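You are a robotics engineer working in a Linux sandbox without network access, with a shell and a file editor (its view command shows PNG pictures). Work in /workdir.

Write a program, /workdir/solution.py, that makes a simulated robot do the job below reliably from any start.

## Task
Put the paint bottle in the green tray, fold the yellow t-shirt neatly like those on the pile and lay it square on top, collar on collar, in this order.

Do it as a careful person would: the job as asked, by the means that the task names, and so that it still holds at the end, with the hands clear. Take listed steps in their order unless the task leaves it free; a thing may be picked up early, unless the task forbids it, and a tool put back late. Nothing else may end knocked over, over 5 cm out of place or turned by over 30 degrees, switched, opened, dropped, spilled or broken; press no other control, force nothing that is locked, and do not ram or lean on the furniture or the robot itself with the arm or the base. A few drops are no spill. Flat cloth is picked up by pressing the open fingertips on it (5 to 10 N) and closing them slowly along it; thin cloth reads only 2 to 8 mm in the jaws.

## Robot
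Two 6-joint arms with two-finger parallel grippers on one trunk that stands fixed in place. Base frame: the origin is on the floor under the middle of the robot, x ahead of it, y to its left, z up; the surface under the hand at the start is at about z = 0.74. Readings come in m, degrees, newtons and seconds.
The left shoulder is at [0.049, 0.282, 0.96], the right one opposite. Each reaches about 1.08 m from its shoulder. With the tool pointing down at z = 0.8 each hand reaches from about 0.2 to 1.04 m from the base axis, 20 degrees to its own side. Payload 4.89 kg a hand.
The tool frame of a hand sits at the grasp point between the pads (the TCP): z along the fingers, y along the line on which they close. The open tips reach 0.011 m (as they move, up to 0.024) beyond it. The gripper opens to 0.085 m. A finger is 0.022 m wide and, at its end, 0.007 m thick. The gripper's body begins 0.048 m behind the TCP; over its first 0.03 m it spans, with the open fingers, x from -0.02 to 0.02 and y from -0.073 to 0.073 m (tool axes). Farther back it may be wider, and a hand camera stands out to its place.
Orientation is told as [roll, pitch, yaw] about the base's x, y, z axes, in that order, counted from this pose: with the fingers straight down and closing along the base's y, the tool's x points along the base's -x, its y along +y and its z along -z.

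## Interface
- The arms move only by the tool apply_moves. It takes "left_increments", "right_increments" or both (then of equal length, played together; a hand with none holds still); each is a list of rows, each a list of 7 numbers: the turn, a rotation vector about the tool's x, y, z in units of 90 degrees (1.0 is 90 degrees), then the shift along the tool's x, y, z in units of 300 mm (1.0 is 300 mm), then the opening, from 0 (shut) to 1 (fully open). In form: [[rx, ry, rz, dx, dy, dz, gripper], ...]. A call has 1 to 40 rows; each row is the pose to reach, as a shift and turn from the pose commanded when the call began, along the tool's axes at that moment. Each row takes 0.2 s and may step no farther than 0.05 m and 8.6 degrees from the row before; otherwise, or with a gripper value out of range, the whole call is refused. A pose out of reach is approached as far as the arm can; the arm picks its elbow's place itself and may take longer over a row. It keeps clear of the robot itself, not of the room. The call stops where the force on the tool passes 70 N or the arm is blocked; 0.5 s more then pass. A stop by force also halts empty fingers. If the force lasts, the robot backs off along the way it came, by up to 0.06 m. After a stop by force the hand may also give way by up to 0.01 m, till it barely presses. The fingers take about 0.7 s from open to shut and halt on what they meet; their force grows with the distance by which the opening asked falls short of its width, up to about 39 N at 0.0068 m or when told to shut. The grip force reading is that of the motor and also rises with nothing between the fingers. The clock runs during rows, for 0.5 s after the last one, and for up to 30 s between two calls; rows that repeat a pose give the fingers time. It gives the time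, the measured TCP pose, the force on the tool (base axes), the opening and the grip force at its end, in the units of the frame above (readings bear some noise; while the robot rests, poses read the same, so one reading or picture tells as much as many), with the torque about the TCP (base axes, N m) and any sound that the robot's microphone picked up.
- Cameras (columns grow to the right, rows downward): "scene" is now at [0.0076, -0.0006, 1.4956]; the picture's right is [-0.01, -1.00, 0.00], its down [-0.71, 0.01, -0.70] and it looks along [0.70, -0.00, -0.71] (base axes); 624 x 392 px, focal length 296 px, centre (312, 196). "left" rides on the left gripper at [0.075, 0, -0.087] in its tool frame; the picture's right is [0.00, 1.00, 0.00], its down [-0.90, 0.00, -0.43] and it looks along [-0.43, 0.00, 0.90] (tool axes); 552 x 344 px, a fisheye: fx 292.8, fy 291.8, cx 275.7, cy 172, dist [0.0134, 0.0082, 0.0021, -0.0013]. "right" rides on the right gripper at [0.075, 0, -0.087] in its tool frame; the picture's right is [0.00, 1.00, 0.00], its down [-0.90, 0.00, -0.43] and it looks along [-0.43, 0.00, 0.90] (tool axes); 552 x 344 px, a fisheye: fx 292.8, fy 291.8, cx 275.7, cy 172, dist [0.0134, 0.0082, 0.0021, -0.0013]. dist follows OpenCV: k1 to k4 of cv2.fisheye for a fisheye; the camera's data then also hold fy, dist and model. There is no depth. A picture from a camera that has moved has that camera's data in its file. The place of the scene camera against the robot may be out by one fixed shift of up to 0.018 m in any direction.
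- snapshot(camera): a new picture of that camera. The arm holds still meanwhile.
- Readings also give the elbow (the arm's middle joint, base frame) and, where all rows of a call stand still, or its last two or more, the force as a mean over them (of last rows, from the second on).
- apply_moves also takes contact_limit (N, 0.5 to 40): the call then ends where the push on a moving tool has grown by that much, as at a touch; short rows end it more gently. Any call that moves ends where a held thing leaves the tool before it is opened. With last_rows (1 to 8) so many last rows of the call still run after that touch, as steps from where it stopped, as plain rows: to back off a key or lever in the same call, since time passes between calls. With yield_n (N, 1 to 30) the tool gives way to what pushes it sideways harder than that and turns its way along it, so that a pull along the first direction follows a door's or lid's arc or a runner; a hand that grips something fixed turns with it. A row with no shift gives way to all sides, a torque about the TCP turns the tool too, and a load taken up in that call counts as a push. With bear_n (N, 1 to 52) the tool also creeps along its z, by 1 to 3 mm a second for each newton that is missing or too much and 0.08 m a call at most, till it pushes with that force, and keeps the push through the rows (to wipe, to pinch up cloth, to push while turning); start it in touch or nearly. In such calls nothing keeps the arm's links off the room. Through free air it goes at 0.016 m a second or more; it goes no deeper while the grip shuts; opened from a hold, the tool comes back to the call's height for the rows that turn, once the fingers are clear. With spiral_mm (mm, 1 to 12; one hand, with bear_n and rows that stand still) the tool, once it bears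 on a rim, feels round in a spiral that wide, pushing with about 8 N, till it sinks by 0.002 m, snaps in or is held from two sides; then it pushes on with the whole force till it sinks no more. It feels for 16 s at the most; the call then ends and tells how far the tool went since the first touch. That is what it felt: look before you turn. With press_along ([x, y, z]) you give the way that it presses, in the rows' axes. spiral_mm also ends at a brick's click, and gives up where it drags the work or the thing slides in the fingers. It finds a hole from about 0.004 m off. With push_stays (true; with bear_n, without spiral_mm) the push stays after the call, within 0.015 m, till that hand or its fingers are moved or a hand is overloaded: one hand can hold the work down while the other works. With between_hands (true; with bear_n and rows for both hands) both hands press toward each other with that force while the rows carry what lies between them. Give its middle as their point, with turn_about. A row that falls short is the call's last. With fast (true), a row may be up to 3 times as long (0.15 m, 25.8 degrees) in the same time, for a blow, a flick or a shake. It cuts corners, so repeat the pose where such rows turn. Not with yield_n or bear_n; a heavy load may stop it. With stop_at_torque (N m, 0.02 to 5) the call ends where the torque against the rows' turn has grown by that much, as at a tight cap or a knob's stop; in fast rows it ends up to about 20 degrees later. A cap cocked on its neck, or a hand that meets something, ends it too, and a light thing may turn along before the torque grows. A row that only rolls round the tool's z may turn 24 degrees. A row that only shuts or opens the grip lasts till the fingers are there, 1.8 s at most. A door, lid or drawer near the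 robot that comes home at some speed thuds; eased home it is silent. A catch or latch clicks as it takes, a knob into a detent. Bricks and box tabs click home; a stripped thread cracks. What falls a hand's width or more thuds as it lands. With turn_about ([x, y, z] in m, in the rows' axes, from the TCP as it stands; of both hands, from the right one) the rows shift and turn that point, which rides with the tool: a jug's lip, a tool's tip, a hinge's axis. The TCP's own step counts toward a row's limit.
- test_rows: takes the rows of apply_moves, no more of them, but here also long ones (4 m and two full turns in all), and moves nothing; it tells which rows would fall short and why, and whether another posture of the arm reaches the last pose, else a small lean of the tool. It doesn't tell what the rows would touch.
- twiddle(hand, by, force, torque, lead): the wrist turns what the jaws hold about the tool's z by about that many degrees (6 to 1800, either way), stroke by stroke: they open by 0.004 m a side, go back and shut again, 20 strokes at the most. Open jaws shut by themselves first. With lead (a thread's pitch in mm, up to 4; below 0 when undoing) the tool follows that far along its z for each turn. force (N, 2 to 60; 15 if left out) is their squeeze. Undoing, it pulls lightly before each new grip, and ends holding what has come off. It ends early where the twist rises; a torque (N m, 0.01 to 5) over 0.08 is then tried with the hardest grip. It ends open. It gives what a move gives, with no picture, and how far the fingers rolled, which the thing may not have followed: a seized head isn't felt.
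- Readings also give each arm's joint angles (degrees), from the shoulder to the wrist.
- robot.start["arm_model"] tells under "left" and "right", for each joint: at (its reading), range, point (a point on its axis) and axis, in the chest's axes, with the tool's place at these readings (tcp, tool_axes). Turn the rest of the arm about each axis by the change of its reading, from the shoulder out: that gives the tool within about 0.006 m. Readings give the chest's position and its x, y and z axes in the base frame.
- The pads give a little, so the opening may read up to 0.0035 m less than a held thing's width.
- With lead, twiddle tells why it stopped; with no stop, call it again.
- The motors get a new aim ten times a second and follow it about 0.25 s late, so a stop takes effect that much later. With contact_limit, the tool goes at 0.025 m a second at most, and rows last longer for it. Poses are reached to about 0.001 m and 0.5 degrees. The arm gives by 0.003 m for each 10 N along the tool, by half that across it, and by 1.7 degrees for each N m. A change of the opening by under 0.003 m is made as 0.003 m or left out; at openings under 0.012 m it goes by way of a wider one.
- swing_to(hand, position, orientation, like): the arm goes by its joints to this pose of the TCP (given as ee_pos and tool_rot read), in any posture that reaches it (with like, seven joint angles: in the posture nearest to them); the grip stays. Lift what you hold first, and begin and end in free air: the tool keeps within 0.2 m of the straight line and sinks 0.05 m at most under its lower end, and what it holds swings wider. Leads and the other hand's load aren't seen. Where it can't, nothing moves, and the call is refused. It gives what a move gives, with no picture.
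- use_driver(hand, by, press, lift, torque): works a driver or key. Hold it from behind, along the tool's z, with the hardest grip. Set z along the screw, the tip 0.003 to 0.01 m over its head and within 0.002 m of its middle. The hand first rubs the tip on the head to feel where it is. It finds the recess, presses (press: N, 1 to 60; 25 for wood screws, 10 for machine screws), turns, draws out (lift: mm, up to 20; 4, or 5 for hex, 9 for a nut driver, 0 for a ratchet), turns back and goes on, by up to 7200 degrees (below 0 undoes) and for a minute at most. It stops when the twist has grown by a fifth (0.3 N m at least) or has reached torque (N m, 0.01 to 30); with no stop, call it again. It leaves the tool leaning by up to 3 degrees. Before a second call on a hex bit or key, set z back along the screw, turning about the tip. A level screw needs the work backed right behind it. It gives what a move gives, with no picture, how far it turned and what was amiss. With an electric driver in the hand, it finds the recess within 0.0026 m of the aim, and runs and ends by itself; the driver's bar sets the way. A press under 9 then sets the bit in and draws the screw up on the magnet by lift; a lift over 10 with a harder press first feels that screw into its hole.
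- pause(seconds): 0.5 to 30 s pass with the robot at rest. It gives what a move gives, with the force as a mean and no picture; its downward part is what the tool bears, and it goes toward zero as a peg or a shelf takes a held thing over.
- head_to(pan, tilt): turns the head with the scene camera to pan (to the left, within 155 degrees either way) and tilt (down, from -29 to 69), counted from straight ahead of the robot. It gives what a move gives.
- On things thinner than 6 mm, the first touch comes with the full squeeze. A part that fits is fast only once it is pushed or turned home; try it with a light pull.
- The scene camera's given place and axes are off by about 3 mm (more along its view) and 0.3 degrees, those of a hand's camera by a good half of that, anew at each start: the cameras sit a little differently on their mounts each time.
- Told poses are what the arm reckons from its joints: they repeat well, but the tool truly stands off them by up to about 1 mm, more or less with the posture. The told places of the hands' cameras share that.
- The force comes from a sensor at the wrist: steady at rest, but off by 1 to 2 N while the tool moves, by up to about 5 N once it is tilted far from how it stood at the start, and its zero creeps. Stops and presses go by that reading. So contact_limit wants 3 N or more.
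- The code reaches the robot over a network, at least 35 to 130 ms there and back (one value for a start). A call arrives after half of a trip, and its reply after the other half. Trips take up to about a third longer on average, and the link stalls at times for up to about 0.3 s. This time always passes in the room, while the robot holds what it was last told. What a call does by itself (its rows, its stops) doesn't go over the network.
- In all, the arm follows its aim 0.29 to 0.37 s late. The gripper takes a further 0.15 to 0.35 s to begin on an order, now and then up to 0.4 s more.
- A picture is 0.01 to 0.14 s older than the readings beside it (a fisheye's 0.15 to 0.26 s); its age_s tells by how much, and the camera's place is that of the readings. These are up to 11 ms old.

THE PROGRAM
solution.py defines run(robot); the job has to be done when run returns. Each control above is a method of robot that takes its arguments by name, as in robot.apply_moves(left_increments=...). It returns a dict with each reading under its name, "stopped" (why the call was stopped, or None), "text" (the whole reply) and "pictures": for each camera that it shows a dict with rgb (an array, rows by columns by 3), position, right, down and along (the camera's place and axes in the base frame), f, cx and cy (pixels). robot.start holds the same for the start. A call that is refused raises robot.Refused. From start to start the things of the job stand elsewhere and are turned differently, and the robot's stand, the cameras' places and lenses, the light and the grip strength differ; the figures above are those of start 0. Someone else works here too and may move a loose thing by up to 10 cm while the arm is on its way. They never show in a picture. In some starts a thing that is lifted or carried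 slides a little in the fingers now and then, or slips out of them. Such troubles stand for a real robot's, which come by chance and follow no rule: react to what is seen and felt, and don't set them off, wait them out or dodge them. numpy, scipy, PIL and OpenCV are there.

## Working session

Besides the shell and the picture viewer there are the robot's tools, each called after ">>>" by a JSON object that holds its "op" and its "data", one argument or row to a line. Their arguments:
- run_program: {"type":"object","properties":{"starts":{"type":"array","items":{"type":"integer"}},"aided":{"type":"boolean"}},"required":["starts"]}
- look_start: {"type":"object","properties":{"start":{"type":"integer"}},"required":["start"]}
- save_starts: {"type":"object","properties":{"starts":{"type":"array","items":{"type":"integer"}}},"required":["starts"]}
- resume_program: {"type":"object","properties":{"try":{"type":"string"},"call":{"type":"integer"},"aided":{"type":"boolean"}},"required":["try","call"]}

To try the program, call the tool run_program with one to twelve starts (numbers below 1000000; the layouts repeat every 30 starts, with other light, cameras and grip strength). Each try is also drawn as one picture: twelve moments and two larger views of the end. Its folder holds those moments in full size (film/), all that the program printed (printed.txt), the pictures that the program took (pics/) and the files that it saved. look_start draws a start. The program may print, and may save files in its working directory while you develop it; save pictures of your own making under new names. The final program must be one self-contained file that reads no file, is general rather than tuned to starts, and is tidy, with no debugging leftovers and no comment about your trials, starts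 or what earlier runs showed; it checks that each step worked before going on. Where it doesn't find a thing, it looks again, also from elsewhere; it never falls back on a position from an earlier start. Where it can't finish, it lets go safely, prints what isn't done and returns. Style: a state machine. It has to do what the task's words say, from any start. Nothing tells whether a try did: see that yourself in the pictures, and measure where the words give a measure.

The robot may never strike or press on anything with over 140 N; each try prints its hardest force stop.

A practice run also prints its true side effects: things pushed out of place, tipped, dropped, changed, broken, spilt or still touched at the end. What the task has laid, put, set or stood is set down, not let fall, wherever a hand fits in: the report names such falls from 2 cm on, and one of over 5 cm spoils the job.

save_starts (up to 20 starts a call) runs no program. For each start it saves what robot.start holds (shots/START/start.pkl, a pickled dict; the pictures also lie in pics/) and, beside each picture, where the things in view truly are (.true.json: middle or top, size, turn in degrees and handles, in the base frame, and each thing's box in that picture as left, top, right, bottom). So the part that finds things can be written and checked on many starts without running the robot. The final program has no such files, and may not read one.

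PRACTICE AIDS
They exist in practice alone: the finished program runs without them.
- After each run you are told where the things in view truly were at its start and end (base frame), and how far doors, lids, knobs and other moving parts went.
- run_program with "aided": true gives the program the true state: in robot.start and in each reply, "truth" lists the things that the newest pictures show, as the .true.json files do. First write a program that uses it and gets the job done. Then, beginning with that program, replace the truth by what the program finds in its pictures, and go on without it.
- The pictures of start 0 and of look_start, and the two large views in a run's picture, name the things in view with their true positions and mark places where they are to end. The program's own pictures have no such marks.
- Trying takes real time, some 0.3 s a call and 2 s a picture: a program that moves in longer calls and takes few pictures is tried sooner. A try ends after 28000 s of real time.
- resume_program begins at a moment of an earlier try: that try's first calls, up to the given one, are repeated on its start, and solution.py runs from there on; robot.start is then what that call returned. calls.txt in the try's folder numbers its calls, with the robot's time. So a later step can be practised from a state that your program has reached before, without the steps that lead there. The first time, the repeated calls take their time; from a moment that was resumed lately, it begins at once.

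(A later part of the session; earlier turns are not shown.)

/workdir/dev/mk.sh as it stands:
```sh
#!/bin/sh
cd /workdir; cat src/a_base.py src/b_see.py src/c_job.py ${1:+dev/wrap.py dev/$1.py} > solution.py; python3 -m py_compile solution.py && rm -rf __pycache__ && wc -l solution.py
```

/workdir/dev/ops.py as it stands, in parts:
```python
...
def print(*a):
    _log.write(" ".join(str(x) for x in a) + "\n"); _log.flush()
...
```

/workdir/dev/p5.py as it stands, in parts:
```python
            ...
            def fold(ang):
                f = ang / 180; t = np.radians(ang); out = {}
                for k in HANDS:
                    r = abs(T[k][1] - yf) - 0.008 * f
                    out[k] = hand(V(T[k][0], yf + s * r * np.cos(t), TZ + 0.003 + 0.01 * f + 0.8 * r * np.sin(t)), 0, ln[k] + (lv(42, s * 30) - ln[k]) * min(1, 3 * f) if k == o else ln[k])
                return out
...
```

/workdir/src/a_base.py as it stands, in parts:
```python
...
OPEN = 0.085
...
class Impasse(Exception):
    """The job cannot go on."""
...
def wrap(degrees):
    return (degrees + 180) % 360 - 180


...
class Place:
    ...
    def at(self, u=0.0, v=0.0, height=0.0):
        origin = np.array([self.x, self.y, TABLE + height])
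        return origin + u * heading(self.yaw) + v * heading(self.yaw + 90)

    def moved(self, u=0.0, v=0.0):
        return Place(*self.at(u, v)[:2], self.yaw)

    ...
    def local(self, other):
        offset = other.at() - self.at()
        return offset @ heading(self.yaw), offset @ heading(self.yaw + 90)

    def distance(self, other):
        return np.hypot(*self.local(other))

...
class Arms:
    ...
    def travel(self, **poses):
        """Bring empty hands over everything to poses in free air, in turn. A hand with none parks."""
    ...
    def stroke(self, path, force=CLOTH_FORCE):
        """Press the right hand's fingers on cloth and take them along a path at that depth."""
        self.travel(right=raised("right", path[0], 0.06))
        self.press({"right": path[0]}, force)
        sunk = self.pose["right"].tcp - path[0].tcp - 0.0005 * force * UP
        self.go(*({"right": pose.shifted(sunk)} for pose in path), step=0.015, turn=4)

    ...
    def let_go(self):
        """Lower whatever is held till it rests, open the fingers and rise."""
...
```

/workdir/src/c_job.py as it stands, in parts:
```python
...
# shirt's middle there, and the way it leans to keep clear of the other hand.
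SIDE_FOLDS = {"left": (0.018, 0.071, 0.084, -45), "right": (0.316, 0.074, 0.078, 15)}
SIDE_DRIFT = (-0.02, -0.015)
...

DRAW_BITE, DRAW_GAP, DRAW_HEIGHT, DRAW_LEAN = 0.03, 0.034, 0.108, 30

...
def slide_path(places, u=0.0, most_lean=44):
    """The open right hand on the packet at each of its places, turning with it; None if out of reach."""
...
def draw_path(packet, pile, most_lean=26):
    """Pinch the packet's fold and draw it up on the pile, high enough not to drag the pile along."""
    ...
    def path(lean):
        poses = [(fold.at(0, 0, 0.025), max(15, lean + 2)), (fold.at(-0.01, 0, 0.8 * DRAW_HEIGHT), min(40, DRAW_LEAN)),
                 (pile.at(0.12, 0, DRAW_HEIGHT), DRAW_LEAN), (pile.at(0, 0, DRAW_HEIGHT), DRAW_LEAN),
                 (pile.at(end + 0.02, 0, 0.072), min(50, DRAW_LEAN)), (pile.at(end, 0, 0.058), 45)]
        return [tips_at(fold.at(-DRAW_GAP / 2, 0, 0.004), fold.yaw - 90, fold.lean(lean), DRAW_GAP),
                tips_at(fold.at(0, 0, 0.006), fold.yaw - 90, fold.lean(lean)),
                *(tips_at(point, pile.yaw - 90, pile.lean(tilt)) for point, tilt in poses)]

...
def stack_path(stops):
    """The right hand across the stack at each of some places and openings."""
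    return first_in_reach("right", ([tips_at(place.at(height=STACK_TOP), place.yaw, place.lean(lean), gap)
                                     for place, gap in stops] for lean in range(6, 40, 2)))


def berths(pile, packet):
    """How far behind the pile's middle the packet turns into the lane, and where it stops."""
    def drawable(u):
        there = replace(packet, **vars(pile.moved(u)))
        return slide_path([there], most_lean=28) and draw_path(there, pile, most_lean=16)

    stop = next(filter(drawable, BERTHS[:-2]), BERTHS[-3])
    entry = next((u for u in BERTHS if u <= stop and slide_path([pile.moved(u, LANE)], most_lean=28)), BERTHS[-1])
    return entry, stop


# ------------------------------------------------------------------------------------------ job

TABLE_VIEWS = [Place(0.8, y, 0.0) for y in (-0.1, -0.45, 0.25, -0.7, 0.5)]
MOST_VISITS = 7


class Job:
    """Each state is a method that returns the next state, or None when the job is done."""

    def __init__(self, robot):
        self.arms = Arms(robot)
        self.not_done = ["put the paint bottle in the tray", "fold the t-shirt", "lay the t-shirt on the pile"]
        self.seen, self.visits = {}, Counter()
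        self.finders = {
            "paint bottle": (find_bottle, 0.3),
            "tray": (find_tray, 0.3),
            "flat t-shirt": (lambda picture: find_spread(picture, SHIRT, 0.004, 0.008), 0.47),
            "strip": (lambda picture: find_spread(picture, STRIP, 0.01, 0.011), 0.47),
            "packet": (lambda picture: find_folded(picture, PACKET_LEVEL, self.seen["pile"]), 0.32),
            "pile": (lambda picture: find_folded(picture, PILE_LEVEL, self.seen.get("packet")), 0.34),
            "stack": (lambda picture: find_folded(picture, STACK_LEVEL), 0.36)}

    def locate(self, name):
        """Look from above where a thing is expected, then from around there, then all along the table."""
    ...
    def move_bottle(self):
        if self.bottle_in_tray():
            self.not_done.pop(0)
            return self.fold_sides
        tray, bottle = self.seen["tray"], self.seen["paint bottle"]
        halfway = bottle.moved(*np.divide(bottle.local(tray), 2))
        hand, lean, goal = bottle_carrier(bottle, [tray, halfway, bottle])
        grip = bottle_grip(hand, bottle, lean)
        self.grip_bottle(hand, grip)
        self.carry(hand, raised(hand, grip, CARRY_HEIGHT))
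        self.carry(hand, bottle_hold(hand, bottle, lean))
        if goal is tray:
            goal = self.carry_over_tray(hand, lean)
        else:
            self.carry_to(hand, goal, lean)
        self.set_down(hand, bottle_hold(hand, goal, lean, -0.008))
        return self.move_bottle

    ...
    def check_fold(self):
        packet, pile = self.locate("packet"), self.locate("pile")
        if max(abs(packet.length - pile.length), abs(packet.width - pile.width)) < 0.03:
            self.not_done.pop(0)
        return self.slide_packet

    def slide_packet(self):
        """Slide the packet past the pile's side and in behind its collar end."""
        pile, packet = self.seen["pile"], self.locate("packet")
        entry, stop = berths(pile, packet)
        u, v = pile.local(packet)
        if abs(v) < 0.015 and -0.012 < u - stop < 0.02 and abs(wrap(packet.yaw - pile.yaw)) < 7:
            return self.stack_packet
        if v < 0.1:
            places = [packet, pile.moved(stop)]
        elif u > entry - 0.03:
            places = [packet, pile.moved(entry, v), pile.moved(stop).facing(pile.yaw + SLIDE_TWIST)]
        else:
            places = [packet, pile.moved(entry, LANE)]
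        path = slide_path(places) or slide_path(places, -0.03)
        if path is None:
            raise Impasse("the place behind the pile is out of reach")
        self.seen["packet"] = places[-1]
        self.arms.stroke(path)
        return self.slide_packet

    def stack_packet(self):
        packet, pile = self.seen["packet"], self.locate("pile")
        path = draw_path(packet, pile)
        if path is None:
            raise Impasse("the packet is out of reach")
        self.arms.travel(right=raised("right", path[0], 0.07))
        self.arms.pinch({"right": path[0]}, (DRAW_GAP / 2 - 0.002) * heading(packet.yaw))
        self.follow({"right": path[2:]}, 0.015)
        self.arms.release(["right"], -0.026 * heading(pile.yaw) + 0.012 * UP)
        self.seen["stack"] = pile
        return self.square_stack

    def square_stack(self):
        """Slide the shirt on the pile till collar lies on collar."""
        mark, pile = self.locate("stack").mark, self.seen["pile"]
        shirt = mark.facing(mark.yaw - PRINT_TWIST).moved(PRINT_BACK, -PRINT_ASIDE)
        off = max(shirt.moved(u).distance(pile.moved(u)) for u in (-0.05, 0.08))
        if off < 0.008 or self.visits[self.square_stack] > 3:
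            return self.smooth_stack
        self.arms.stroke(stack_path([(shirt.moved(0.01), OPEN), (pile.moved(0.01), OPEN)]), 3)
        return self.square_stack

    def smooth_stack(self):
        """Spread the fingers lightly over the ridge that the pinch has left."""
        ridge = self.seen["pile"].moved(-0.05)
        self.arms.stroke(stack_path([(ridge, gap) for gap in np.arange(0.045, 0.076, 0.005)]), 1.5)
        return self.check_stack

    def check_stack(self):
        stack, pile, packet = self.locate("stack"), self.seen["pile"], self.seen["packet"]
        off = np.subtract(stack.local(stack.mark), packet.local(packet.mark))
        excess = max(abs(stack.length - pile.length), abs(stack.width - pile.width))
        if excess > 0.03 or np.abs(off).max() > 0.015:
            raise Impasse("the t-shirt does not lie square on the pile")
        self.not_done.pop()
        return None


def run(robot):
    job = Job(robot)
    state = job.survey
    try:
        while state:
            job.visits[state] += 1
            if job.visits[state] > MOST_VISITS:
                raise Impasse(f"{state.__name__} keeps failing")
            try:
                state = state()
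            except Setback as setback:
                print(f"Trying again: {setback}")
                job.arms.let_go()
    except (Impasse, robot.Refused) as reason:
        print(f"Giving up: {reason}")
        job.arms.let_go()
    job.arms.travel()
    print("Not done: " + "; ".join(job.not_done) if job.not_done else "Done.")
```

```bash
cd /workdir && cp -r src src_ctx5 && python3 - <<'EOF'
import re
p='src/c_job.py'; s=open(p).read()
def rep(a,b,n=1):
    global s
    assert s.count(a)==n,(a,s.count(a)); s=s.replace(a,b)
rep('(0.018, 0.071, 0.084, -45)','(0.018, 0.064, 0.084, -45)')
rep('DRAW_BITE, DRAW_GAP, DRAW_HEIGHT, DRAW_LEAN = 0.03, 0.034, 0.108, 30',
    '# The packet is pinched this far from its fold and this widely, and drawn at this height.\nDRAW_BITE, DRAW_GAP, DRAW_HEIGHT = 0.03, 0.034, 0.108')
rep('''(fold.at(-0.01, 0, 0.8 * DRAW_HEIGHT), min(40, DRAW_LEAN)),
                 (pile.at(0.12, 0, DRAW_HEIGHT), DRAW_LEAN), (pile.at(0, 0, DRAW_HEIGHT), DRAW_LEAN),
                 (pile.at(end + 0.02, 0, 0.072), min(50, DRAW_LEAN)), (pile.at(end, 0, 0.058), 45)]''',
'''(fold.at(-0.01, 0, 0.8 * DRAW_HEIGHT), 30),
                 (pile.at(0.12, 0, DRAW_HEIGHT), 30), (pile.at(0, 0, DRAW_HEIGHT), 30),
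                 (pile.at(end + 0.02, 0, 0.072), 30), (pile.at(end, 0, 0.058), 45)]''')
rep('''    return entry, stop

''','''    return entry, stop


def berthed(pile, packet):
    u, v = pile.local(packet)
    return -0.008 < u - berths(pile, packet)[1] < 0.02 and abs(v) < 0.012 and abs(wrap(packet.yaw - pile.yaw)) < 5


def required(path):
    if path is None:
        raise Impasse("the folded t-shirt is out of reach")
    return path

''')
rep('''MOST_VISITS = 7
''','''MOST_VISITS = 8
PUT, FOLD, STACK = "put the paint bottle in the tray", "fold the t-shirt", "lay the t-shirt square on the pile"
''')
rep('''["put the paint bottle in the tray", "fold the t-shirt", "lay the t-shirt on the pile"]''','[PUT, FOLD, STACK]')
rep('''            self.not_done.pop(0)
            return self.fold_sides
''','''            self.not_done.remove(PUT)
            return self.fold_sides if self.not_done else self.park
''')
rep('''        if max(abs(packet.length - pile.length), abs(packet.width - pile.width)) < 0.03:
            self.not_done.pop(0)
        return self.slide_packet
''','''        if max(abs(packet.length - pile.length), abs(packet.width - pile.width)) > 0.04:
            raise Impasse("the folded t-shirt is not the size of those on the pile")
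        self.not_done.remove(FOLD)
        return self.slide_packet
''')
rep('''        entry, stop = berths(pile, packet)
        u, v = pile.local(packet)
        if abs(v) < 0.015 and -0.012 < u - stop < 0.02 and abs(wrap(packet.yaw - pile.yaw)) < 7:
            return self.stack_packet
''','''        if berthed(pile, packet):
            return self.stack_packet
        entry, stop = berths(pile, packet)
        u, v = pile.local(packet)
''')
rep('''        path = slide_path(places) or slide_path(places, -0.03)
        if path is None:
            raise Impasse("the place behind the pile is out of reach")
        self.seen["packet"] = places[-1]
        self.arms.stroke(path)
''','''        self.seen["packet"] = places[-1]
        self.arms.stroke(required(slide_path(places) or slide_path(places, -0.03)))
''')
rep('''        packet, pile = self.seen["packet"], self.locate("pile")
        path = draw_path(packet, pile)
        if path is None:
            raise Impasse("the packet is out of reach")
''','''        pile, packet = self.locate("pile"), self.locate("packet")
        if not berthed(pile, packet) and self.visits[self.stack_packet] < 3:
            return self.slide_packet
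        path = required(draw_path(packet, pile))
''')
rep('''stack_path([(shirt.moved(0.01), OPEN), (pile.moved(0.01), OPEN)]), 3)''','''required(stack_path([(shirt.moved(0.01), OPEN), (pile.moved(0.01), OPEN)])), 3)''')
rep('''stack_path([(ridge, gap) for gap in np.arange(0.045, 0.076, 0.005)]), 1.5)''','''required(stack_path([(ridge, gap) for gap in np.arange(0.045, 0.076, 0.005)])), 1.5)''')
i=s.index('    def check_stack(self):')
s=s[:i]+'''    def check_stack(self):
        """See that the shirt covers the pile, then once more that the bottle is in the tray."""
        stack, pile = self.locate("stack"), self.seen["pile"]
        if (max(abs(stack.length - pile.length), abs(stack.width - pile.width)) > 0.035
                or stack.mark.distance(pile.mark) > 0.025):
            raise Impasse("the t-shirt does not lie square on the pile")
        self.not_done = [PUT]
        return self.move_bottle

    def park(self):
        self.arms.travel()


def run(robot):
    job = Job(robot)
    state = job.survey
    try:
        while state:
            job.visits[state] += 1
            if job.visits[state] > MOST_VISITS:
                raise Impasse(f"{state.__name__} keeps failing")
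            try:
                state = state()
            except Setback as setback:
                print(f"Trying again: {setback}")
                job.arms.let_go()
    except (Impasse, robot.Refused) as reason:
        print(f"Giving up: {reason}")
        job.arms.let_go()
    print("Not done: " + "; ".join(job.not_done) if job.not_done else "Done.")
'''
open(p,'w').write(s)
EOF
cat dev/fake2.py | head -80; cat dev/tsee2.py | head -60; sh dev/mk.sh
```

```text
import sys,pickle,json,traceback,io,contextlib
sys.path.insert(0,'/workdir/dev')
import numpy as np
from scipy.spatial.transform import Rotation as Rot
import base
from lay import layout
SRC=''.join(open(f'/workdir/src/{f}.py').read() for f in ('a_base','b_see','c_job'))
import os; SRC+='\n'+os.environ.get('V','')
H=base.HANDS
def fk(m,q):
    R=np.eye(3); t=np.zeros(3); ax=[]; pt=[]
    for a,p,d in zip(m['axis'],m['point'],np.radians(q-np.array(m['at']))):
        a=np.array(a); p=np.array(p); ax.append(R@a); pt.append(R@p+t)
        r=Rot.from_rotvec(a*d).as_matrix(); t=t+R@(p-r@p); R=R@r
    P=R@np.array(m['tcp'])+t
    J=np.array([np.r_[np.cross(a,P-p),a*0.3] for a,p in zip(ax,pt)]).T
    return P+[0,0,0.96],R@np.array(m['tool_axes']).T,J
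def ik(m,q,p,R):
    rg=np.array(m['range'])
    for _ in range(12):
        P,Q,J=fk(m,q); e=np.r_[p-P,0.3*Rot.from_matrix(R@Q.T).as_rotvec()]
        if np.linalg.norm(e)<2e-4: break
        q=np.clip(q+np.degrees(J.T@np.linalg.solve(J@J.T+1e-5*np.eye(6),e)),rg[:,0],rg[:,1])
    return q,np.linalg.norm(e)
def where(): return '>'.join(f.name for f in traceback.extract_stack() if f.filename=='sol' and f.name not in('run','go','move'))
class Fake:
    class Refused(Exception): pass
    def __init__(s,n):
        s.start=pickle.load(open(f'/workdir/shots/{n%30}/start.pkl','rb')); s.n=0; s.cur=dict(s.start); s.t=0; s.obst={}; s.msgs=[]
        s.p={h:np.array(s.start[h+'_ee_pos']) for h in H}; s.R={h:base.rpy(*s.start[h+'_tool_rot']) for h in H}
        s.q={h:np.array(s.start[h+'_joint angles']) for h in H}
    def pause(s,seconds): s.t+=seconds; return s.cur
    def snapshot(s,camera): s.t+=1; return dict(s.cur,pictures={camera:{}})
    def apply_moves(s,**kw):
        s.n+=1; rows={h:kw[h+'_increments'] for h in H if h+'_increments' in kw}; p0=dict(s.p); R0=dict(s.R); bad={}; w=where()
        def note(k,v):
            if k not in bad or v>bad[k]: bad[k]=round(float(v),3)
        s.cur=dict(s.cur,stopped=None)
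        for k in range(len(next(iter(rows.values())))):
            for h,r in rows.items():
                p=p0[h]+R0[h]@np.array(r[k][3:6])*0.3; R=R0[h]@Rot.from_rotvec(np.array(r[k][:3])*np.pi/2).as_matrix()
                assert np.linalg.norm(p-s.p[h])<=0.05 and np.degrees(Rot.from_matrix(s.R[h].T@R).magnitude())<=8.6,(s.n,k,h)
                s.p[h],s.R[h]=p,R; s.q[h],e=ik(s.start['arm_model'][h],s.q[h],p,R)
                if e>0.001: note('ik_'+h,e)
                if abs(s.q[h][6])>173: note('j7_'+h,abs(s.q[h][6]))
                g=r[k][6]*0.085; s.cur[h+'_finger_gap']=max(g,0.037 if 'bottle' in w else 0.004)
                caps=base.capsules(h,p,R); f=np.linspace(0,1,10)[:,None]
                for i,(a,b,rad) in enumerate(caps):
                    P=a+f*(b-a)
                    if i and (P[:,2].min()-rad<0.75): note(f'table_{h}{i}',0.74-P[:,2].min()+rad)
                    if 'bottle' in s.obst and ('bottle' not in w or 'locate' in w):
                        c=s.obst['bottle']; d=np.hypot(np.maximum(0,np.hypot(*(P[:,:2]-c).T)-0.019),np.maximum(0,P[:,2]-0.844)).min()-rad
                        if d<0.02: note(f'bottle_{h}{i}',-d)
                    if i:
                        c,psi=s.obst['pile']; L=(P[:,:2]-c)@np.array([base.heading(psi)[:2],base.heading(psi+90)[:2]]).T
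                        d=np.linalg.norm(np.maximum(0,np.c_[abs(L)-[0.089,0.082],P[:,2]-0.78]),axis=1).min()-rad
                        if d<0.008: note(f'pile_{h}{i}',-d)
            c=base.clearance(s.p['left'],s.R['left'],s.p['right'],s.R['right'])
            if c<0.03: note('arms',-c)
            s.t+=0.2
        s.t+=0.5
        if bad: s.msgs.append(f'  {s.n} {w} {bad}')
        for h in H: s.cur[h+'_ee_pos']=s.p[h].round(4).tolist(); s.cur[h+'_tool_rot']=base.to_rpy(s.R[h]).round(2).tolist(); s.cur[h+'_joint angles']=s.q[h].tolist()
        return s.cur
def go(n,lying=None):
    G={'__name__':'sol'}; import types; mod=types.ModuleType('sol'); sys.modules['sol']=mod; G=mod.__dict__; exec(compile(SRC,'sol','exec'),G)
    L=layout(n); f=Fake(n); Place,Folded,Bottle=G['Place'],G['Folded'],G['Bottle']
    s=L['shirt']; x0=s['own_corners'][0][0]; yc=s['centre'][1]
    P=L['pile'][0] if L['pile'] else dict(centre=[x0+0.2,yc-0.4],yaw=-90)
    psi=G['wrap'](P['yaw']+90); f.obst['pile']=(np.array(P['centre'][:2]),psi); f.obst['bottle']=np.array(L['bottle'][0]['centre'][:2])
    T=L['tray'][0] if L['tray'] else dict(centre=[x0+0.1,yc+0.25],yaw=0)
    fold=lambda p: Folded(p.x,p.y,p.yaw,0.175,0.163,Place(p.x,p.y,p.yaw).moved(-.02,.01))
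    init=G['Job'].__init__; info=[]
    def new(j,robot):
        init(j,robot)
        def bottle(p):
            b=j.seen.get('paint bottle'); c=(b.x,b.y) if b else L['bottle'][0]['centre'][:2]; f.obst['bottle']=np.array(c); return Bottle(*c,0,True)
        F={'paint bottle':bottle,'tray':lambda p,least=0:Place(*T['centre'][:2],0),'flat t-shirt':lambda p:Place(x0+.178,yc,0),'strip':lambda p:j.seen['strip'],
           'packet':lambda p:fold(j.seen['packet']),'pile':lambda p:fold(Place(*P['centre'][:2],psi)),'stack':lambda p:fold(j.seen['stack'])}
        j.finders={k:(F[k],v[1]) for k,v in j.finders.items()}; G['find_bottle']=bottle; G['find_tray']=F['tray']
import sys,glob,types,time,re
sys.path.insert(0,'/workdir/dev')
from ov import load
mod=types.ModuleType('sol'); sys.modules['sol']=mod; G=mod.__dict__
exec(''.join(open(f'/workdir/src/{f}.py').read() for f in ('a_base','b_see','c_job')),G); globals().update({k:v for k,v in G.items() if not k.startswith('__')})
sc=[]; _m=TopView.match
def m(s,*a,**k): r=_m(s,*a,**k); sc.append(round(r[0],2)); return r
TopView.match=m
def fm(p):
    s=str(sc[-1]); sc.clear()
    return 'None '+s if p is None else '%.3f %.3f %.1f'%(p.x,p.y,p.yaw)+(' L%.3f W%.3f m(%.3f,%.3f,%.0f)'%(p.length,p.width,*p.local(p.mark),p.mark.yaw) if hasattr(p,'length') else '')+' s'+s
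if __name__=='__main__':
  for r in sorted(glob.glob('/workdir/runs/019_*')):
    fs=sorted(glob.glob(r+'/pics/*right.png')); t=time.time(); pile=Place(.808,-.48,0)
    print(r[-4:],fm(find_spread(load(fs[1]),STRIP,.01,.011)),'|',fm(find_folded(load(fs[2]),PACKET_LEVEL,pile)),'|',fm(find_folded(load(fs[3]),PACKET_LEVEL,pile)),'|',fm(find_folded(load(fs[4]),STACK_LEVEL)),'%.1f'%(time.time()-t))
890 solution.py
```

```bash
cd /workdir && python3 - <<'EOF'
p='src/c_job.py'; s=open(p).read()
def rep(a,b,n=1):
    global s
    assert s.count(a)==n,(a,s.count(a)); s=s.replace(a,b)
rep('''def berthed(pile, packet):
    u, v = pile.local(packet)
    return -0.008 < u - berths(pile, packet)[1] < 0.02 and abs(v) < 0.012 and abs(wrap(packet.yaw - pile.yaw)) < 5
''','''def berth_error(pile, packet):
    """How far the packet lies from its place behind the pile, in units of what does no harm."""
    u, v = pile.moved(berths(pile, packet)[1]).local(packet)
    return max(-u / 0.008, u / 0.02, abs(v) / 0.012, abs(wrap(packet.yaw - pile.yaw)) / 5)
''')
rep('''        if berthed(pile, packet):
''','''        if berth_error(pile, packet) < (1 if self.visits[self.slide_packet] < 6 else 1.6):
''')
rep('''        if not berthed(pile, packet) and self.visits[self.stack_packet] < 3:
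''','''        if berth_error(pile, packet) > 2:
''')
open(p,'w').write(s)
EOF
sed -n 80,120p dev/fake2.py; python3 dev/fake2.py $(seq 0 29) 2>&1 | cut -c1-220 | head -70; sh dev/mk.sh
```

```text
        j.finders={k:(F[k],v[1]) for k,v in j.finders.items()}; G['find_bottle']=bottle; G['find_tray']=F['tray']
    G['Job'].__init__=new
    def spy(name,fmt):
        o=G[name]
        def w(*a,**k):
            r=o(*a,**k)
            if r and 'berths' not in [x.name for x in traceback.extract_stack()]: info.append(fmt(r,*a))
            return r
        G[name]=w
    ln=lambda p:'%.0f'%np.linalg.norm(p.lean)
    spy('bottle_carrier',lambda r,*a:f'B {r[0][0]}{r[1]}'); spy('side_paths',lambda r,*a:'shift %.3f lean %s'%(r[1].y-yc+.015,ln(r[0]['right'][0])))
    spy('berths',lambda r,*a:str(r)); spy('slide_path',lambda r,*a:f'slide{a[1:]} {ln(r[0])}'); spy('draw_path',lambda r,*a:'draw '+ln(r[0]))
    tape=Place(x0+.564,-.546,0); o=G['slide_path']
    def sp(places,*a,**k):
        r=o(places,*a,**k)
        if r and len(places)>1:
            for A,B in zip(places,places[1:]):
                d=min(np.hypot(*np.maximum(0,np.abs(Place(A.x+t*(B.x-A.x),A.y+t*(B.y-A.y),A.yaw+t*(B.yaw-A.yaw)).local(tape))-[.08,.08]))-.05 for t in np.linspace(0,1,20))
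                if d<0.015: info.append('TAPE %.3f'%d)
        return r
    G['slide_path']=sp
    out=io.StringIO()
    with contextlib.redirect_stdout(out): G['run'](f)
    return '\n'.join([f'{n} t={f.t:.0f} calls={f.n} '+' | '.join(dict.fromkeys(info))+' | '+out.getvalue().strip()]+f.msgs)
if __name__=='__main__':
    from multiprocessing import Pool
    with Pool(4) as p:
        for r in p.imap(go,map(int,sys.argv[1:])): print(r)
0 t=302 calls=79 B r45 | shift -0.000 lean 8 | (0.225, 0.225) | slide() 26 | draw 8 | Done.
1 t=294 calls=79 B r45 | shift -0.000 lean 8 | (0.225, 0.225) | slide() 26 | draw 8 | Done.
2 t=298 calls=79 B r45 | shift -0.000 lean 10 | (0.225, 0.225) | slide() 26 | draw 8 | Done.
3 t=292 calls=77 B r45 | shift -0.004 lean 16 | (0.225, 0.225) | slide() 26 | draw 8 | Done.
4 t=296 calls=79 B r45 | shift -0.000 lean 10 | (0.225, 0.225) | slide() 26 | draw 8 | Done.
5 t=295 calls=79 B r45 | shift -0.040 lean 24 | (0.195, 0.21) | slide(-0.03,) 32 | slide(-0.03,) 34 | draw 22 | Done.
6 t=288 calls=77 B r45 | shift -0.023 lean 16 | (0.225, 0.225) | slide() 28 | draw 8 | Done.
7 t=290 calls=77 B r45 | shift -0.000 lean 8 | (0.225, 0.225) | slide() 26 | draw 8 | Done.
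8 t=295 calls=78 B r45 | shift -0.050 lean 20 | (0.225, 0.225) | slide() 26 | draw 8 | Done.
9 t=287 calls=77 B r45 | shift -0.050 lean 20 | (0.21, 0.225) | slide() 26 | draw 8 | Done.
10 t=293 calls=79 B r45 | shift -0.000 lean 8 | (0.195, 0.225) | slide() 38 | TAPE 0.009 | draw 12 | Done.
11 t=291 calls=77 B r45 | shift -0.000 lean 8 | (0.225, 0.225) | slide() 26 | draw 8 | Done.
12 t=285 calls=78 B r45 | shift -0.008 lean 8 | (0.225, 0.225) | slide() 26 | draw 8 | Done.
13 t=294 calls=77 B r45 | shift -0.008 lean 16 | (0.21, 0.21) | slide() 30 | slide() 34 | draw 16 | Done.
14 t=300 calls=79 B r45 | shift -0.000 lean 10 | (0.225, 0.225) | slide() 26 | draw 8 | Done.
15 t=287 calls=78 B r45 | shift -0.000 lean 8 | (0.225, 0.225) | slide() 26 | draw 8 | Done.
16 t=292 calls=78 B l45 | shift -0.050 lean 20 | (0.2, 0.21) | slide() 28 | draw 10 | Done.
17 t=292 calls=78 B r45 | shift -0.000 lean 8 | (0.225, 0.225) | slide() 26 | draw 8 | Done.
18 t=291 calls=79 B r45 | shift -0.040 lean 24 | (0.195, 0.225) | slide() 32 | draw 8 | Done.
19 t=288 calls=78 B r45 | shift -0.021 lean 14 | (0.225, 0.225) | slide() 26 | draw 8 | Done.
20 t=293 calls=79 B r45 | shift -0.000 lean 10 | (0.2, 0.225) | slide() 28 | draw 8 | Done.
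21 t=304 calls=79 B r45 | shift -0.000 lean 8 | (0.225, 0.225) | slide() 26 | draw 8 | Done.
22 t=298 calls=78 B r45 | shift -0.000 lean 8 | (0.225, 0.225) | slide() 26 | draw 8 | Done.
23 t=290 calls=78 B r45 | shift -0.000 lean 10 | (0.195, 0.225) | slide() 36 | draw 12 | Done.
24 t=298 calls=79 B r45 | shift -0.000 lean 8 | (0.225, 0.225) | slide() 26 | TAPE 0.006 | draw 8 | Done.
25 t=289 calls=77 B r45 | shift -0.000 lean 8 | (0.225, 0.225) | slide() 26 | draw 8 | Done.
26 t=290 calls=77 B r45 | shift -0.010 lean 8 | (0.225, 0.225) | slide() 26 | draw 8 | Done.
27 t=271 calls=78 B r45 | shift -0.012 lean 8 | (0.195, 0.21) | slide() 38 | TAPE -0.003 | draw 18 | Done.
28 t=301 calls=79 B r45 | shift -0.000 lean 8 | (0.225, 0.225) | slide() 26 | draw 8 | Done.
29 t=289 calls=78 B r45 | shift -0.000 lean 8 | (0.2, 0.225) | slide() 26 | draw 8 | Done.
891 solution.py
```

>>> {"op": "run_program", "data": {
  "starts": [3000,3001,3002,3003,3004,3006,3009,3011,3014,3015,3017,3020]
}}

```text
start 3000: the program ran to its end; ended at 275 s after 104 calls; force stops 0; side effects: none; picture: runs/027_start3000/film.png
truly, at the start (base frame, m): paint bottle middle [0.759, -0.298, 0.79], turned -88.0 degrees; green tray inside top [0.759, 0.193, 0.744], turned -81.0 degrees; yellow t-shirt middle [0.799, -0.075, 0.742], its own corners (two of the hem, then the upper outer ends) [[0.616, 0.06, 0.742], [0.617, -0.209, 0.745], [0.886, -0.284, 0.743], [0.886, 0.134, 0.743]], the middle of its top edge [0.96, -0.075, 0.742], 100% lying open; green tray middle [0.759, 0.193, 0.75], turned -81.0 degrees; folded yellow t-shirt middle [0.785, -0.473, 0.77], turned -68.0 degrees; folded yellow t-shirt middle [0.78, -0.466, 0.75], turned -71.0 degrees
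truly, at the end (base frame, m): paint bottle middle [0.76, 0.193, 0.794], turned -54.0 degrees; green tray inside top [0.759, 0.193, 0.744], turned -81.0 degrees; yellow t-shirt middle [0.776, -0.476, 0.791], its own corners (two of the hem, then the upper outer ends) [[0.845, -0.417, 0.789], [0.861, -0.493, 0.791], [0.803, -0.434, 0.793], [0.823, -0.507, 0.791]], the middle of its top edge [0.858, -0.445, 0.787], 29% lying open; folded yellow t-shirt middle [0.785, -0.473, 0.77], turned -68.0 degrees; folded yellow t-shirt middle [0.78, -0.466, 0.75], turned -71.0 degrees; paint pot strip middle [0.76, 0.65, 0.748], turned -12.0 degrees; green tray middle [0.759, 0.193, 0.75], turned -81.0 degrees
Done.

start 3001: the program ran to its end; ended at 303 s after 114 calls; force stops 0; side effects: none; picture: runs/027_start3001/film.png
truly, at the start (base frame, m): paint bottle middle [0.717, -0.269, 0.79], turned -60.0 degrees; green tray inside top [0.71, 0.182, 0.744], turned -100.0 degrees; yellow t-shirt middle [0.799, -0.075, 0.742], its own corners (two of the hem, then the upper outer ends) [[0.616, 0.06, 0.742], [0.616, -0.21, 0.745], [0.886, -0.285, 0.743], [0.887, 0.134, 0.743]], the middle of its top edge [0.96, -0.075, 0.742], 100% lying open; green tray middle [0.71, 0.182, 0.75], turned -100.0 degrees; folded yellow t-shirt middle [0.722, -0.497, 0.77], turned -94.0 degrees; folded yellow t-shirt middle [0.719, -0.498, 0.75], turned -97.0 degrees
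truly, at the end (base frame, m): paint bottle middle [0.711, 0.184, 0.794], turned -28.0 degrees; green tray inside top [0.71, 0.182, 0.744], turned -100.0 degrees; yellow t-shirt middle [0.715, -0.498, 0.791], its own corners (two of the hem, then the upper outer ends) [[0.796, -0.473, 0.788], [0.785, -0.566, 0.789], [0.765, -0.466, 0.794], [0.747, -0.519, 0.791]], the middle of its top edge [0.801, -0.504, 0.782], 29% lying open; folded yellow t-shirt middle [0.722, -0.497, 0.77], turned -94.0 degrees; folded yellow t-shirt middle [0.719, -0.498, 0.75], turned -97.0 degrees; paint pot strip middle [0.76, 0.65, 0.748], turned -12.0 degrees; green tray middle [0.71, 0.182, 0.75], turned -100.0 degrees
Done.

start 3002: the program ran to its end; ended at 289 s after 111 calls; force stops 0; side effects: none; picture: runs/027_start3002/film.png
truly, at the start (base frame, m): paint bottle middle [0.867, -0.293, 0.79], turned -91.0 degrees; green tray inside top [0.799, 0.205, 0.744], turned -95.0 degrees; yellow t-shirt middle [0.849, -0.075, 0.742], its own corners (two of the hem, then the upper outer ends) [[0.666, 0.059, 0.742], [0.666, -0.21, 0.745], [0.936, -0.285, 0.743], [0.937, 0.134, 0.743]], the middle of its top edge [1.01, -0.075, 0.742], 100% lying open; green tray middle [0.799, 0.205, 0.75], turned -95.0 degrees; folded yellow t-shirt middle [0.779, -0.481, 0.77], turned -88.0 degrees; folded yellow t-shirt middle [0.776, -0.478, 0.75], turned -90.0 degrees
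truly, at the end (base frame, m): paint bottle middle [0.799, 0.204, 0.794], turned -59.0 degrees; green tray inside top [0.799, 0.205, 0.744], turned -95.0 degrees; yellow t-shirt middle [0.776, -0.48, 0.792], its own corners (two of the hem, then the upper outer ends) [[0.856, -0.448, 0.788], [0.84, -0.533, 0.791], [0.826, -0.447, 0.794], [0.825, -0.515, 0.79]], the middle of its top edge [0.863, -0.477, 0.782], 28% lying open; folded yellow t-shirt middle [0.779, -0.481, 0.77], turned -88.0 degrees; folded yellow t-shirt middle [0.776, -0.478, 0.75], turned -90.0 degrees; paint pot strip middle [0.81, 0.65, 0.748], turned -12.0 degrees
Done.

start 3003: the program ran to its end; ended at 296 s after 109 calls; force stops 0; side effects: none; picture: runs/027_start3003/film.png
truly, at the start (base frame, m): paint bottle middle [0.737, -0.242, 0.79], turned -66.0 degrees; green tray inside top [0.759, 0.196, 0.744], turned -87.0 degrees; yellow t-shirt middle [0.849, -0.025, 0.742], its own corners (two of the hem, then the upper outer ends) [[0.667, 0.109, 0.742], [0.666, -0.16, 0.745], [0.936, -0.235, 0.743], [0.937, 0.184, 0.743]], the middle of its top edge [1.01, -0.025, 0.742], 100% lying open; green tray middle [0.759, 0.196, 0.75], turned -87.0 degrees
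truly, at the end (base frame, m): paint bottle middle [0.762, 0.197, 0.794], turned -32.0 degrees; green tray inside top [0.759, 0.196, 0.744], turned -87.0 degrees; yellow t-shirt middle [0.817, -0.45, 0.791], its own corners (two of the hem, then the upper outer ends) [[0.898, -0.43, 0.788], [0.888, -0.496, 0.79], [0.854, -0.409, 0.794], [0.862, -0.489, 0.79]], the middle of its top edge [0.903, -0.459, 0.782], 28% lying open; folded yellow t-shirt middle [0.823, -0.451, 0.77], turned -93.0 degrees; folded yellow t-shirt middle [0.82, -0.451, 0.75], turned -96.0 degrees; paint pot strip middle [0.81, 0.7, 0.748], turned -12.0 degrees; green tray middle [0.759, 0.196, 0.75], turned -87.0 degrees
Done.

start 3004: the program ran to its end; ended at 304 s after 118 calls; force stops 0; side effects: none; picture: runs/027_start3004/film.png
truly, at the start (base frame, m): paint bottle middle [0.827, -0.309, 0.79], turned -105.0 degrees; green tray inside top [0.765, 0.2, 0.744], turned -85.0 degrees; yellow t-shirt middle [0.849, -0.075, 0.742], its own corners (two of the hem, then the upper outer ends) [[0.666, 0.059, 0.742], [0.666, -0.21, 0.745], [0.936, -0.285, 0.743], [0.937, 0.134, 0.743]], the middle of its top edge [1.01, -0.075, 0.742], 100% lying open; green tray middle [0.765, 0.2, 0.75], turned -85.0 degrees
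truly, at the end (base frame, m): paint bottle middle [0.766, 0.201, 0.794], turned -71.0 degrees; green tray inside top [0.765, 0.2, 0.744], turned -85.0 degrees; yellow t-shirt middle [0.799, -0.478, 0.791], its own corners (two of the hem, then the upper outer ends) [[0.879, -0.45, 0.789], [0.871, -0.514, 0.789], [0.839, -0.442, 0.794], [0.84, -0.514, 0.791]], the middle of its top edge [0.884, -0.488, 0.782], 28% lying open; folded yellow t-shirt middle [0.808, -0.48, 0.77], turned -92.0 degrees; folded yellow t-shirt middle [0.804, -0.48, 0.75], turned -95.0 degrees; paint pot strip middle [0.81, 0.65, 0.748], turned -12.0 degrees; green tray middle [0.765, 0.2, 0.75], turned -85.0 degrees
Done.

start 3006: the program ran to its end; ended at 308 s after 116 calls; force stops 0; side effects: none; picture: runs/027_start3006/film.png
truly, at the start (base frame, m): paint bottle middle [0.686, -0.191, 0.79], turned -74.0 degrees; green tray inside top [0.751, 0.177, 0.744], turned -91.0 degrees; yellow t-shirt middle [0.849, -0.025, 0.742], its own corners (two of the hem, then the upper outer ends) [[0.667, 0.109, 0.742], [0.666, -0.16, 0.745], [0.936, -0.235, 0.743], [0.937, 0.184, 0.743]], the middle of its top edge [1.01, -0.025, 0.742], 100% lying open; green tray middle [0.751, 0.177, 0.75], turned -91.0 degrees; folded yellow t-shirt middle [0.815, -0.416, 0.77], turned -100.0 degrees; folded yellow t-shirt middle [0.812, -0.42, 0.75], turned -102.0 degrees
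truly, at the end (base frame, m): paint bottle middle [0.751, 0.177, 0.794], turned -50.0 degrees; green tray inside top [0.751, 0.177, 0.744], turned -91.0 degrees; yellow t-shirt middle [0.804, -0.412, 0.792], its own corners (two of the hem, then the upper outer ends) [[0.893, -0.393, 0.789], [0.862, -0.47, 0.792], [0.848, -0.377, 0.795], [0.83, -0.46, 0.791]], the middle of its top edge [0.893, -0.422, 0.785], 28% lying open; folded yellow t-shirt middle [0.815, -0.416, 0.77], turned -100.0 degrees; folded yellow t-shirt middle [0.812, -0.42, 0.75], turned -102.0 degrees; paint pot strip middle [0.81, 0.7, 0.748], turned -12.0 degrees
Done.

start 3009: the program ran to its end; ended at 306 s after 116 calls; force stops 0; side effects: none; picture: runs/027_start3009/film.png
truly, at the start (base frame, m): paint bottle middle [0.742, -0.162, 0.79], turned -79.0 degrees; green tray inside top [0.726, 0.25, 0.744], turned -88.0 degrees; yellow t-shirt middle [0.849, 0.025, 0.742], its own corners (two of the hem, then the upper outer ends) [[0.667, 0.159, 0.742], [0.666, -0.11, 0.745], [0.936, -0.185, 0.743], [0.937, 0.234, 0.743]], the middle of its top edge [1.01, 0.025, 0.742], 100% lying open; green tray middle [0.726, 0.25, 0.75], turned -88.0 degrees; folded yellow t-shirt middle [0.814, -0.375, 0.77], turned -100.0 degrees
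truly, at the end (base frame, m): paint bottle middle [0.726, 0.251, 0.794], turned -52.0 degrees; green tray inside top [0.726, 0.25, 0.744], turned -88.0 degrees; yellow t-shirt middle [0.808, -0.377, 0.793], its own corners (two of the hem, then the upper outer ends) [[0.898, -0.359, 0.789], [0.874, -0.426, 0.791], [0.854, -0.345, 0.794], [0.83, -0.438, 0.788]], the middle of its top edge [0.893, -0.388, 0.786], 27% lying open; folded yellow t-shirt middle [0.805, -0.373, 0.77], turned -104.0 degrees; folded yellow t-shirt middle [0.809, -0.379, 0.75], turned -103.0 degrees; green tray middle [0.726, 0.25, 0.75], turned -88.0 degrees; long wall middle [0.683, -0.83, 0.762], turned 90.0 degrees; paint pot strip middle [0.81, 0.75, 0.748], turned -12.0 degrees; long wall middle [0.735, -0.83, 0.762], turned -90.0 degrees
Done.

start 3011: the program ran to its end; ended at 330 s after 128 calls; force stops 0; side effects: none; picture: runs/027_start3011/film.png
truly, at the start (base frame, m): paint bottle middle [0.7, -0.205, 0.79], turned -59.0 degrees; green tray inside top [0.706, 0.276, 0.744], turned -70.0 degrees; yellow t-shirt middle [0.799, 0.025, 0.742], its own corners (two of the hem, then the upper outer ends) [[0.617, 0.16, 0.742], [0.616, -0.11, 0.745], [0.886, -0.185, 0.743], [0.887, 0.234, 0.743]], the middle of its top edge [0.96, 0.025, 0.742], 100% lying open; green tray middle [0.706, 0.276, 0.75], turned -70.0 degrees; folded yellow t-shirt middle [0.737, -0.387, 0.77], turned -92.0 degrees; folded yellow t-shirt middle [0.733, -0.387, 0.75], turned -94.0 degrees
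truly, at the end (base frame, m): paint bottle middle [0.707, 0.28, 0.794], turned -14.0 degrees; green tray inside top [0.706, 0.276, 0.744], turned -70.0 degrees; yellow t-shirt middle [0.725, -0.386, 0.791], its own corners (two of the hem, then the upper outer ends) [[0.806, -0.347, 0.788], [0.793, -0.421, 0.791], [0.767, -0.358, 0.793], [0.762, -0.397, 0.791]], the middle of its top edge [0.812, -0.394, 0.782], 30% lying open; folded yellow t-shirt middle [0.736, -0.386, 0.77], turned -90.0 degrees; folded yellow t-shirt middle [0.732, -0.384, 0.75], turned -93.0 degrees; green tray middle [0.706, 0.276, 0.75], turned -70.0 degrees; paint pot strip middle [0.76, 0.75, 0.748], turned -12.0 degrees; long wall middle [0.633, -0.83, 0.762], turned 90.0 degrees; long wall middle [0.685, -0.83, 0.762], turned -90.0 degrees
Trying again: stopped in row 4 (right hand): the held thing left the tool; the commanded pose is now the measured one
Done.

start 3014: the program ran to its end; ended at 299 s after 111 calls; force stops 0; side effects: none; picture: runs/027_start3014/film.png
truly, at the start (base frame, m): paint bottle middle [0.738, -0.298, 0.79], turned -83.0 degrees; green tray inside top [0.737, 0.165, 0.744], turned -87.0 degrees; yellow t-shirt middle [0.849, -0.075, 0.742], its own corners (two of the hem, then the upper outer ends) [[0.666, 0.059, 0.742], [0.666, -0.21, 0.745], [0.936, -0.285, 0.743], [0.937, 0.134, 0.743]], the middle of its top edge [1.01, -0.075, 0.742], 100% lying open; green tray middle [0.737, 0.165, 0.75], turned -87.0 degrees
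truly, at the end (base frame, m): paint bottle middle [0.738, 0.169, 0.794], turned -50.0 degrees; green tray inside top [0.737, 0.165, 0.744], turned -87.0 degrees; yellow t-shirt middle [0.841, -0.479, 0.791], its own corners (two of the hem, then the upper outer ends) [[0.916, -0.415, 0.79], [0.923, -0.488, 0.79], [0.876, -0.435, 0.793], [0.879, -0.518, 0.79]], the middle of its top edge [0.922, -0.446, 0.787], 28% lying open; folded yellow t-shirt middle [0.851, -0.471, 0.77], turned -68.0 degrees; folded yellow t-shirt middle [0.846, -0.464, 0.75], turned -71.0 degrees; paint pot strip middle [0.81, 0.65, 0.748], turned -12.0 degrees
Done.

start 3015: the program ran to its end; ended at 328 s after 127 calls; force stops 0; side effects: none; picture: runs/027_start3015/film.png
truly, at the start (base frame, m): paint bottle middle [0.689, -0.304, 0.79], turned -73.0 degrees; green tray inside top [0.672, 0.115, 0.744], turned -91.0 degrees; yellow t-shirt middle [0.799, -0.125, 0.742], its own corners (two of the hem, then the upper outer ends) [[0.616, 0.01, 0.742], [0.617, -0.259, 0.745], [0.886, -0.334, 0.743], [0.886, 0.084, 0.743]], the middle of its top edge [0.96, -0.125, 0.742], 100% lying open; green tray middle [0.672, 0.115, 0.75], turned -91.0 degrees; folded yellow t-shirt middle [0.75, -0.482, 0.77], turned -120.0 degrees; folded yellow t-shirt middle [0.748, -0.477, 0.75], turned -123.0 degrees
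truly, at the end (base frame, m): paint bottle middle [0.671, 0.119, 0.794], turned -38.0 degrees; green tray inside top [0.672, 0.115, 0.744], turned -91.0 degrees; yellow t-shirt middle [0.741, -0.466, 0.791], its own corners (two of the hem, then the upper outer ends) [[0.833, -0.448, 0.789], [0.791, -0.523, 0.79], [0.791, -0.479, 0.799], [0.781, -0.47, 0.785]], the middle of its top edge [0.807, -0.521, 0.782], 31% lying open; folded yellow t-shirt middle [0.752, -0.479, 0.77], turned -119.0 degrees; folded yellow t-shirt middle [0.749, -0.475, 0.75], turned -121.0 degrees; paint pot strip middle [0.76, 0.6, 0.748], turned -12.0 degrees
Done.

start 3017: the program ran to its end; ended at 292 s after 116 calls; force stops 0; side effects: none; picture: runs/027_start3017/film.png
truly, at the start (base frame, m): paint bottle middle [0.807, -0.247, 0.79], turned -58.0 degrees; green tray inside top [0.744, 0.256, 0.744], turned -94.0 degrees; yellow t-shirt middle [0.799, -0.025, 0.742], its own corners (two of the hem, then the upper outer ends) [[0.617, 0.11, 0.742], [0.616, -0.16, 0.745], [0.886, -0.235, 0.743], [0.887, 0.184, 0.743]], the middle of its top edge [0.96, -0.025, 0.742], 100% lying open; green tray middle [0.744, 0.256, 0.75], turned -94.0 degrees; folded yellow t-shirt middle [0.736, -0.447, 0.77], turned -101.0 degrees; folded yellow t-shirt middle [0.733, -0.451, 0.75], turned -103.0 degrees
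truly, at the end (base frame, m): paint bottle middle [0.742, 0.259, 0.794], turned -24.0 degrees; green tray inside top [0.744, 0.256, 0.744], turned -94.0 degrees; yellow t-shirt middle [0.727, -0.45, 0.792], its own corners (two of the hem, then the upper outer ends) [[0.809, -0.437, 0.789], [0.787, -0.504, 0.792], [0.77, -0.429, 0.794], [0.763, -0.478, 0.788]], the middle of its top edge [0.815, -0.459, 0.783], 28% lying open; folded yellow t-shirt middle [0.733, -0.448, 0.77], turned -101.0 degrees; folded yellow t-shirt middle [0.73, -0.452, 0.75], turned -103.0 degrees; paint pot strip middle [0.76, 0.7, 0.748], turned -12.0 degrees; green tray middle [0.744, 0.256, 0.75], turned -94.0 degrees
Trying again: stopped in row 4 (right hand): the held thing left the tool; the commanded pose is now the measured one
Done.

start 3020: the program ran to its end; ended at 271 s after 104 calls; force stops 0; side effects: none; picture: runs/027_start3020/film.png
truly, at the start (base frame, m): paint bottle middle [0.845, -0.292, 0.79], turned -99.0 degrees; green tray inside top [0.798, 0.201, 0.744], turned -66.0 degrees; yellow t-shirt middle [0.849, -0.075, 0.742], its own corners (two of the hem, then the upper outer ends) [[0.666, 0.059, 0.742], [0.666, -0.21, 0.745], [0.936, -0.285, 0.743], [0.937, 0.134, 0.743]], the middle of its top edge [1.01, -0.075, 0.742], 100% lying open; folded yellow t-shirt middle [0.824, -0.49, 0.77], turned -112.0 degrees; folded yellow t-shirt middle [0.822, -0.49, 0.75], turned -115.0 degrees; green tray middle [0.798, 0.201, 0.75], turned -66.0 degrees
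truly, at the end (base frame, m): paint bottle middle [0.795, 0.204, 0.794], turned -66.0 degrees; green tray inside top [0.798, 0.201, 0.744], turned -66.0 degrees; yellow t-shirt middle [0.818, -0.489, 0.792], its own corners (two of the hem, then the upper outer ends) [[0.907, -0.491, 0.788], [0.869, -0.553, 0.791], [0.867, -0.48, 0.794], [0.836, -0.522, 0.788]], the middle of its top edge [0.901, -0.519, 0.783], 28% lying open; folded yellow t-shirt middle [0.824, -0.49, 0.77], turned -112.0 degrees; folded yellow t-shirt middle [0.822, -0.49, 0.75], turned -115.0 degrees; paint pot strip middle [0.81, 0.65, 0.748], turned -12.0 degrees
Done.
```

```bash
cd /workdir && cp solution.py dev/final_027.py
ls runs/027_start3000 runs/027_start3000/pics | head -70; cat runs/027_start3000/calls.txt | cut -c1-150 | tail -45; cat dev/ov.py | head -20
```

```text
runs/027_start3000:
calls.txt
film
film.png
pics
printed.txt
solution.py

runs/027_start3000/pics:
000_left.json
000_left.png
000_right.json
000_right.png
000_scene.json
000_scene.png
004_right.json
004_right.png
008_left.json
008_left.png
012_right.json
012_right.png
015_right.json
015_right.png
026_right.json
026_right.png
035_left.json
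035_left.png
038_left.json
038_left.png
042_right.json
042_right.png
057_right.json
057_right.png
072_right.json
072_right.png
076_right.json
076_right.png
079_right.json
079_right.png
088_right.json
088_right.png
096_right.json
096_right.png
099_right.json
099_right.png
102_right.json
102_right.png
113_right.json
113_right.png
122_right.json
122_right.png
125_left.json
125_left.png
128_left.json
128_left.png
60 178.6 s pause
61 178.6 s snapshot
62 181.0 s apply_moves
63 182.2 s apply_moves
64 183.5 s apply_moves
65 187.8 s apply_moves
66 191.1 s apply_moves
67 192.2 s pause
68 192.2 s snapshot
69 194.6 s apply_moves
70 195.8 s apply_moves
71 197.1 s apply_moves
72 200.7 s apply_moves
73 203.6 s apply_moves
74 204.7 s pause
75 204.7 s snapshot
76 207.5 s apply_moves
77 208.5 s pause
78 208.6 s snapshot
79 211.5 s apply_moves
80 212.5 s pause
81 212.6 s snapshot
82 217.7 s apply_moves
83 219.0 s apply_moves
84 220.2 s apply_moves
85 222.5 s apply_moves
86 228.3 s apply_moves
87 230.6 s apply_moves
88 235.7 s apply_moves
89 236.7 s pause
90 236.8 s snapshot
91 244.9 s apply_moves
92 246.2 s apply_moves
93 247.5 s apply_moves
94 249.7 s apply_moves
95 257.4 s apply_moves
96 258.4 s pause
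97 258.5 s snapshot
98 266.7 s apply_moves
99 267.7 s pause
100 267.8 s snapshot
101 269.6 s apply_moves
102 270.7 s pause
103 270.8 s snapshot
104 275.4 s apply_moves
import sys,json,glob
sys.path.insert(0,'/workdir/dev')
from base import *
from PIL import Image
def load(f):
    d=json.load(open(f[:-4]+'.json')); d['rgb']=np.array(Image.open(f).convert('RGB')); return d
def grid(im,x1,y1,res,step=0.05):
    im=im.copy(); H,W=im.shape[:2]
    for x in np.arange(0.4,1.3,step):
        r=int(round((x1-x)/res))
        if 0<=r<H:
            im[r,::4]=(0,0,0); cv2.putText(im,f'{x:.2f}',(0,r-2),0,0.35,(255,255,255),1)
    for y in np.arange(-0.8,0.6,step):
        c=int(round((y1-y)/res))
        if 0<=c<W:
            im[::4,c]=(0,0,0); cv2.putText(im,f'{y:.2f}',(c+1,10),0,0.3,(255,255,255),1)
    return im
def view(fs,z=0.744,b=(0.55,1.05,-0.35,0.2),res=0.001,cols=3,out='/workdir/pics/o.png'):
    ims=[]
    for f in fs:
```

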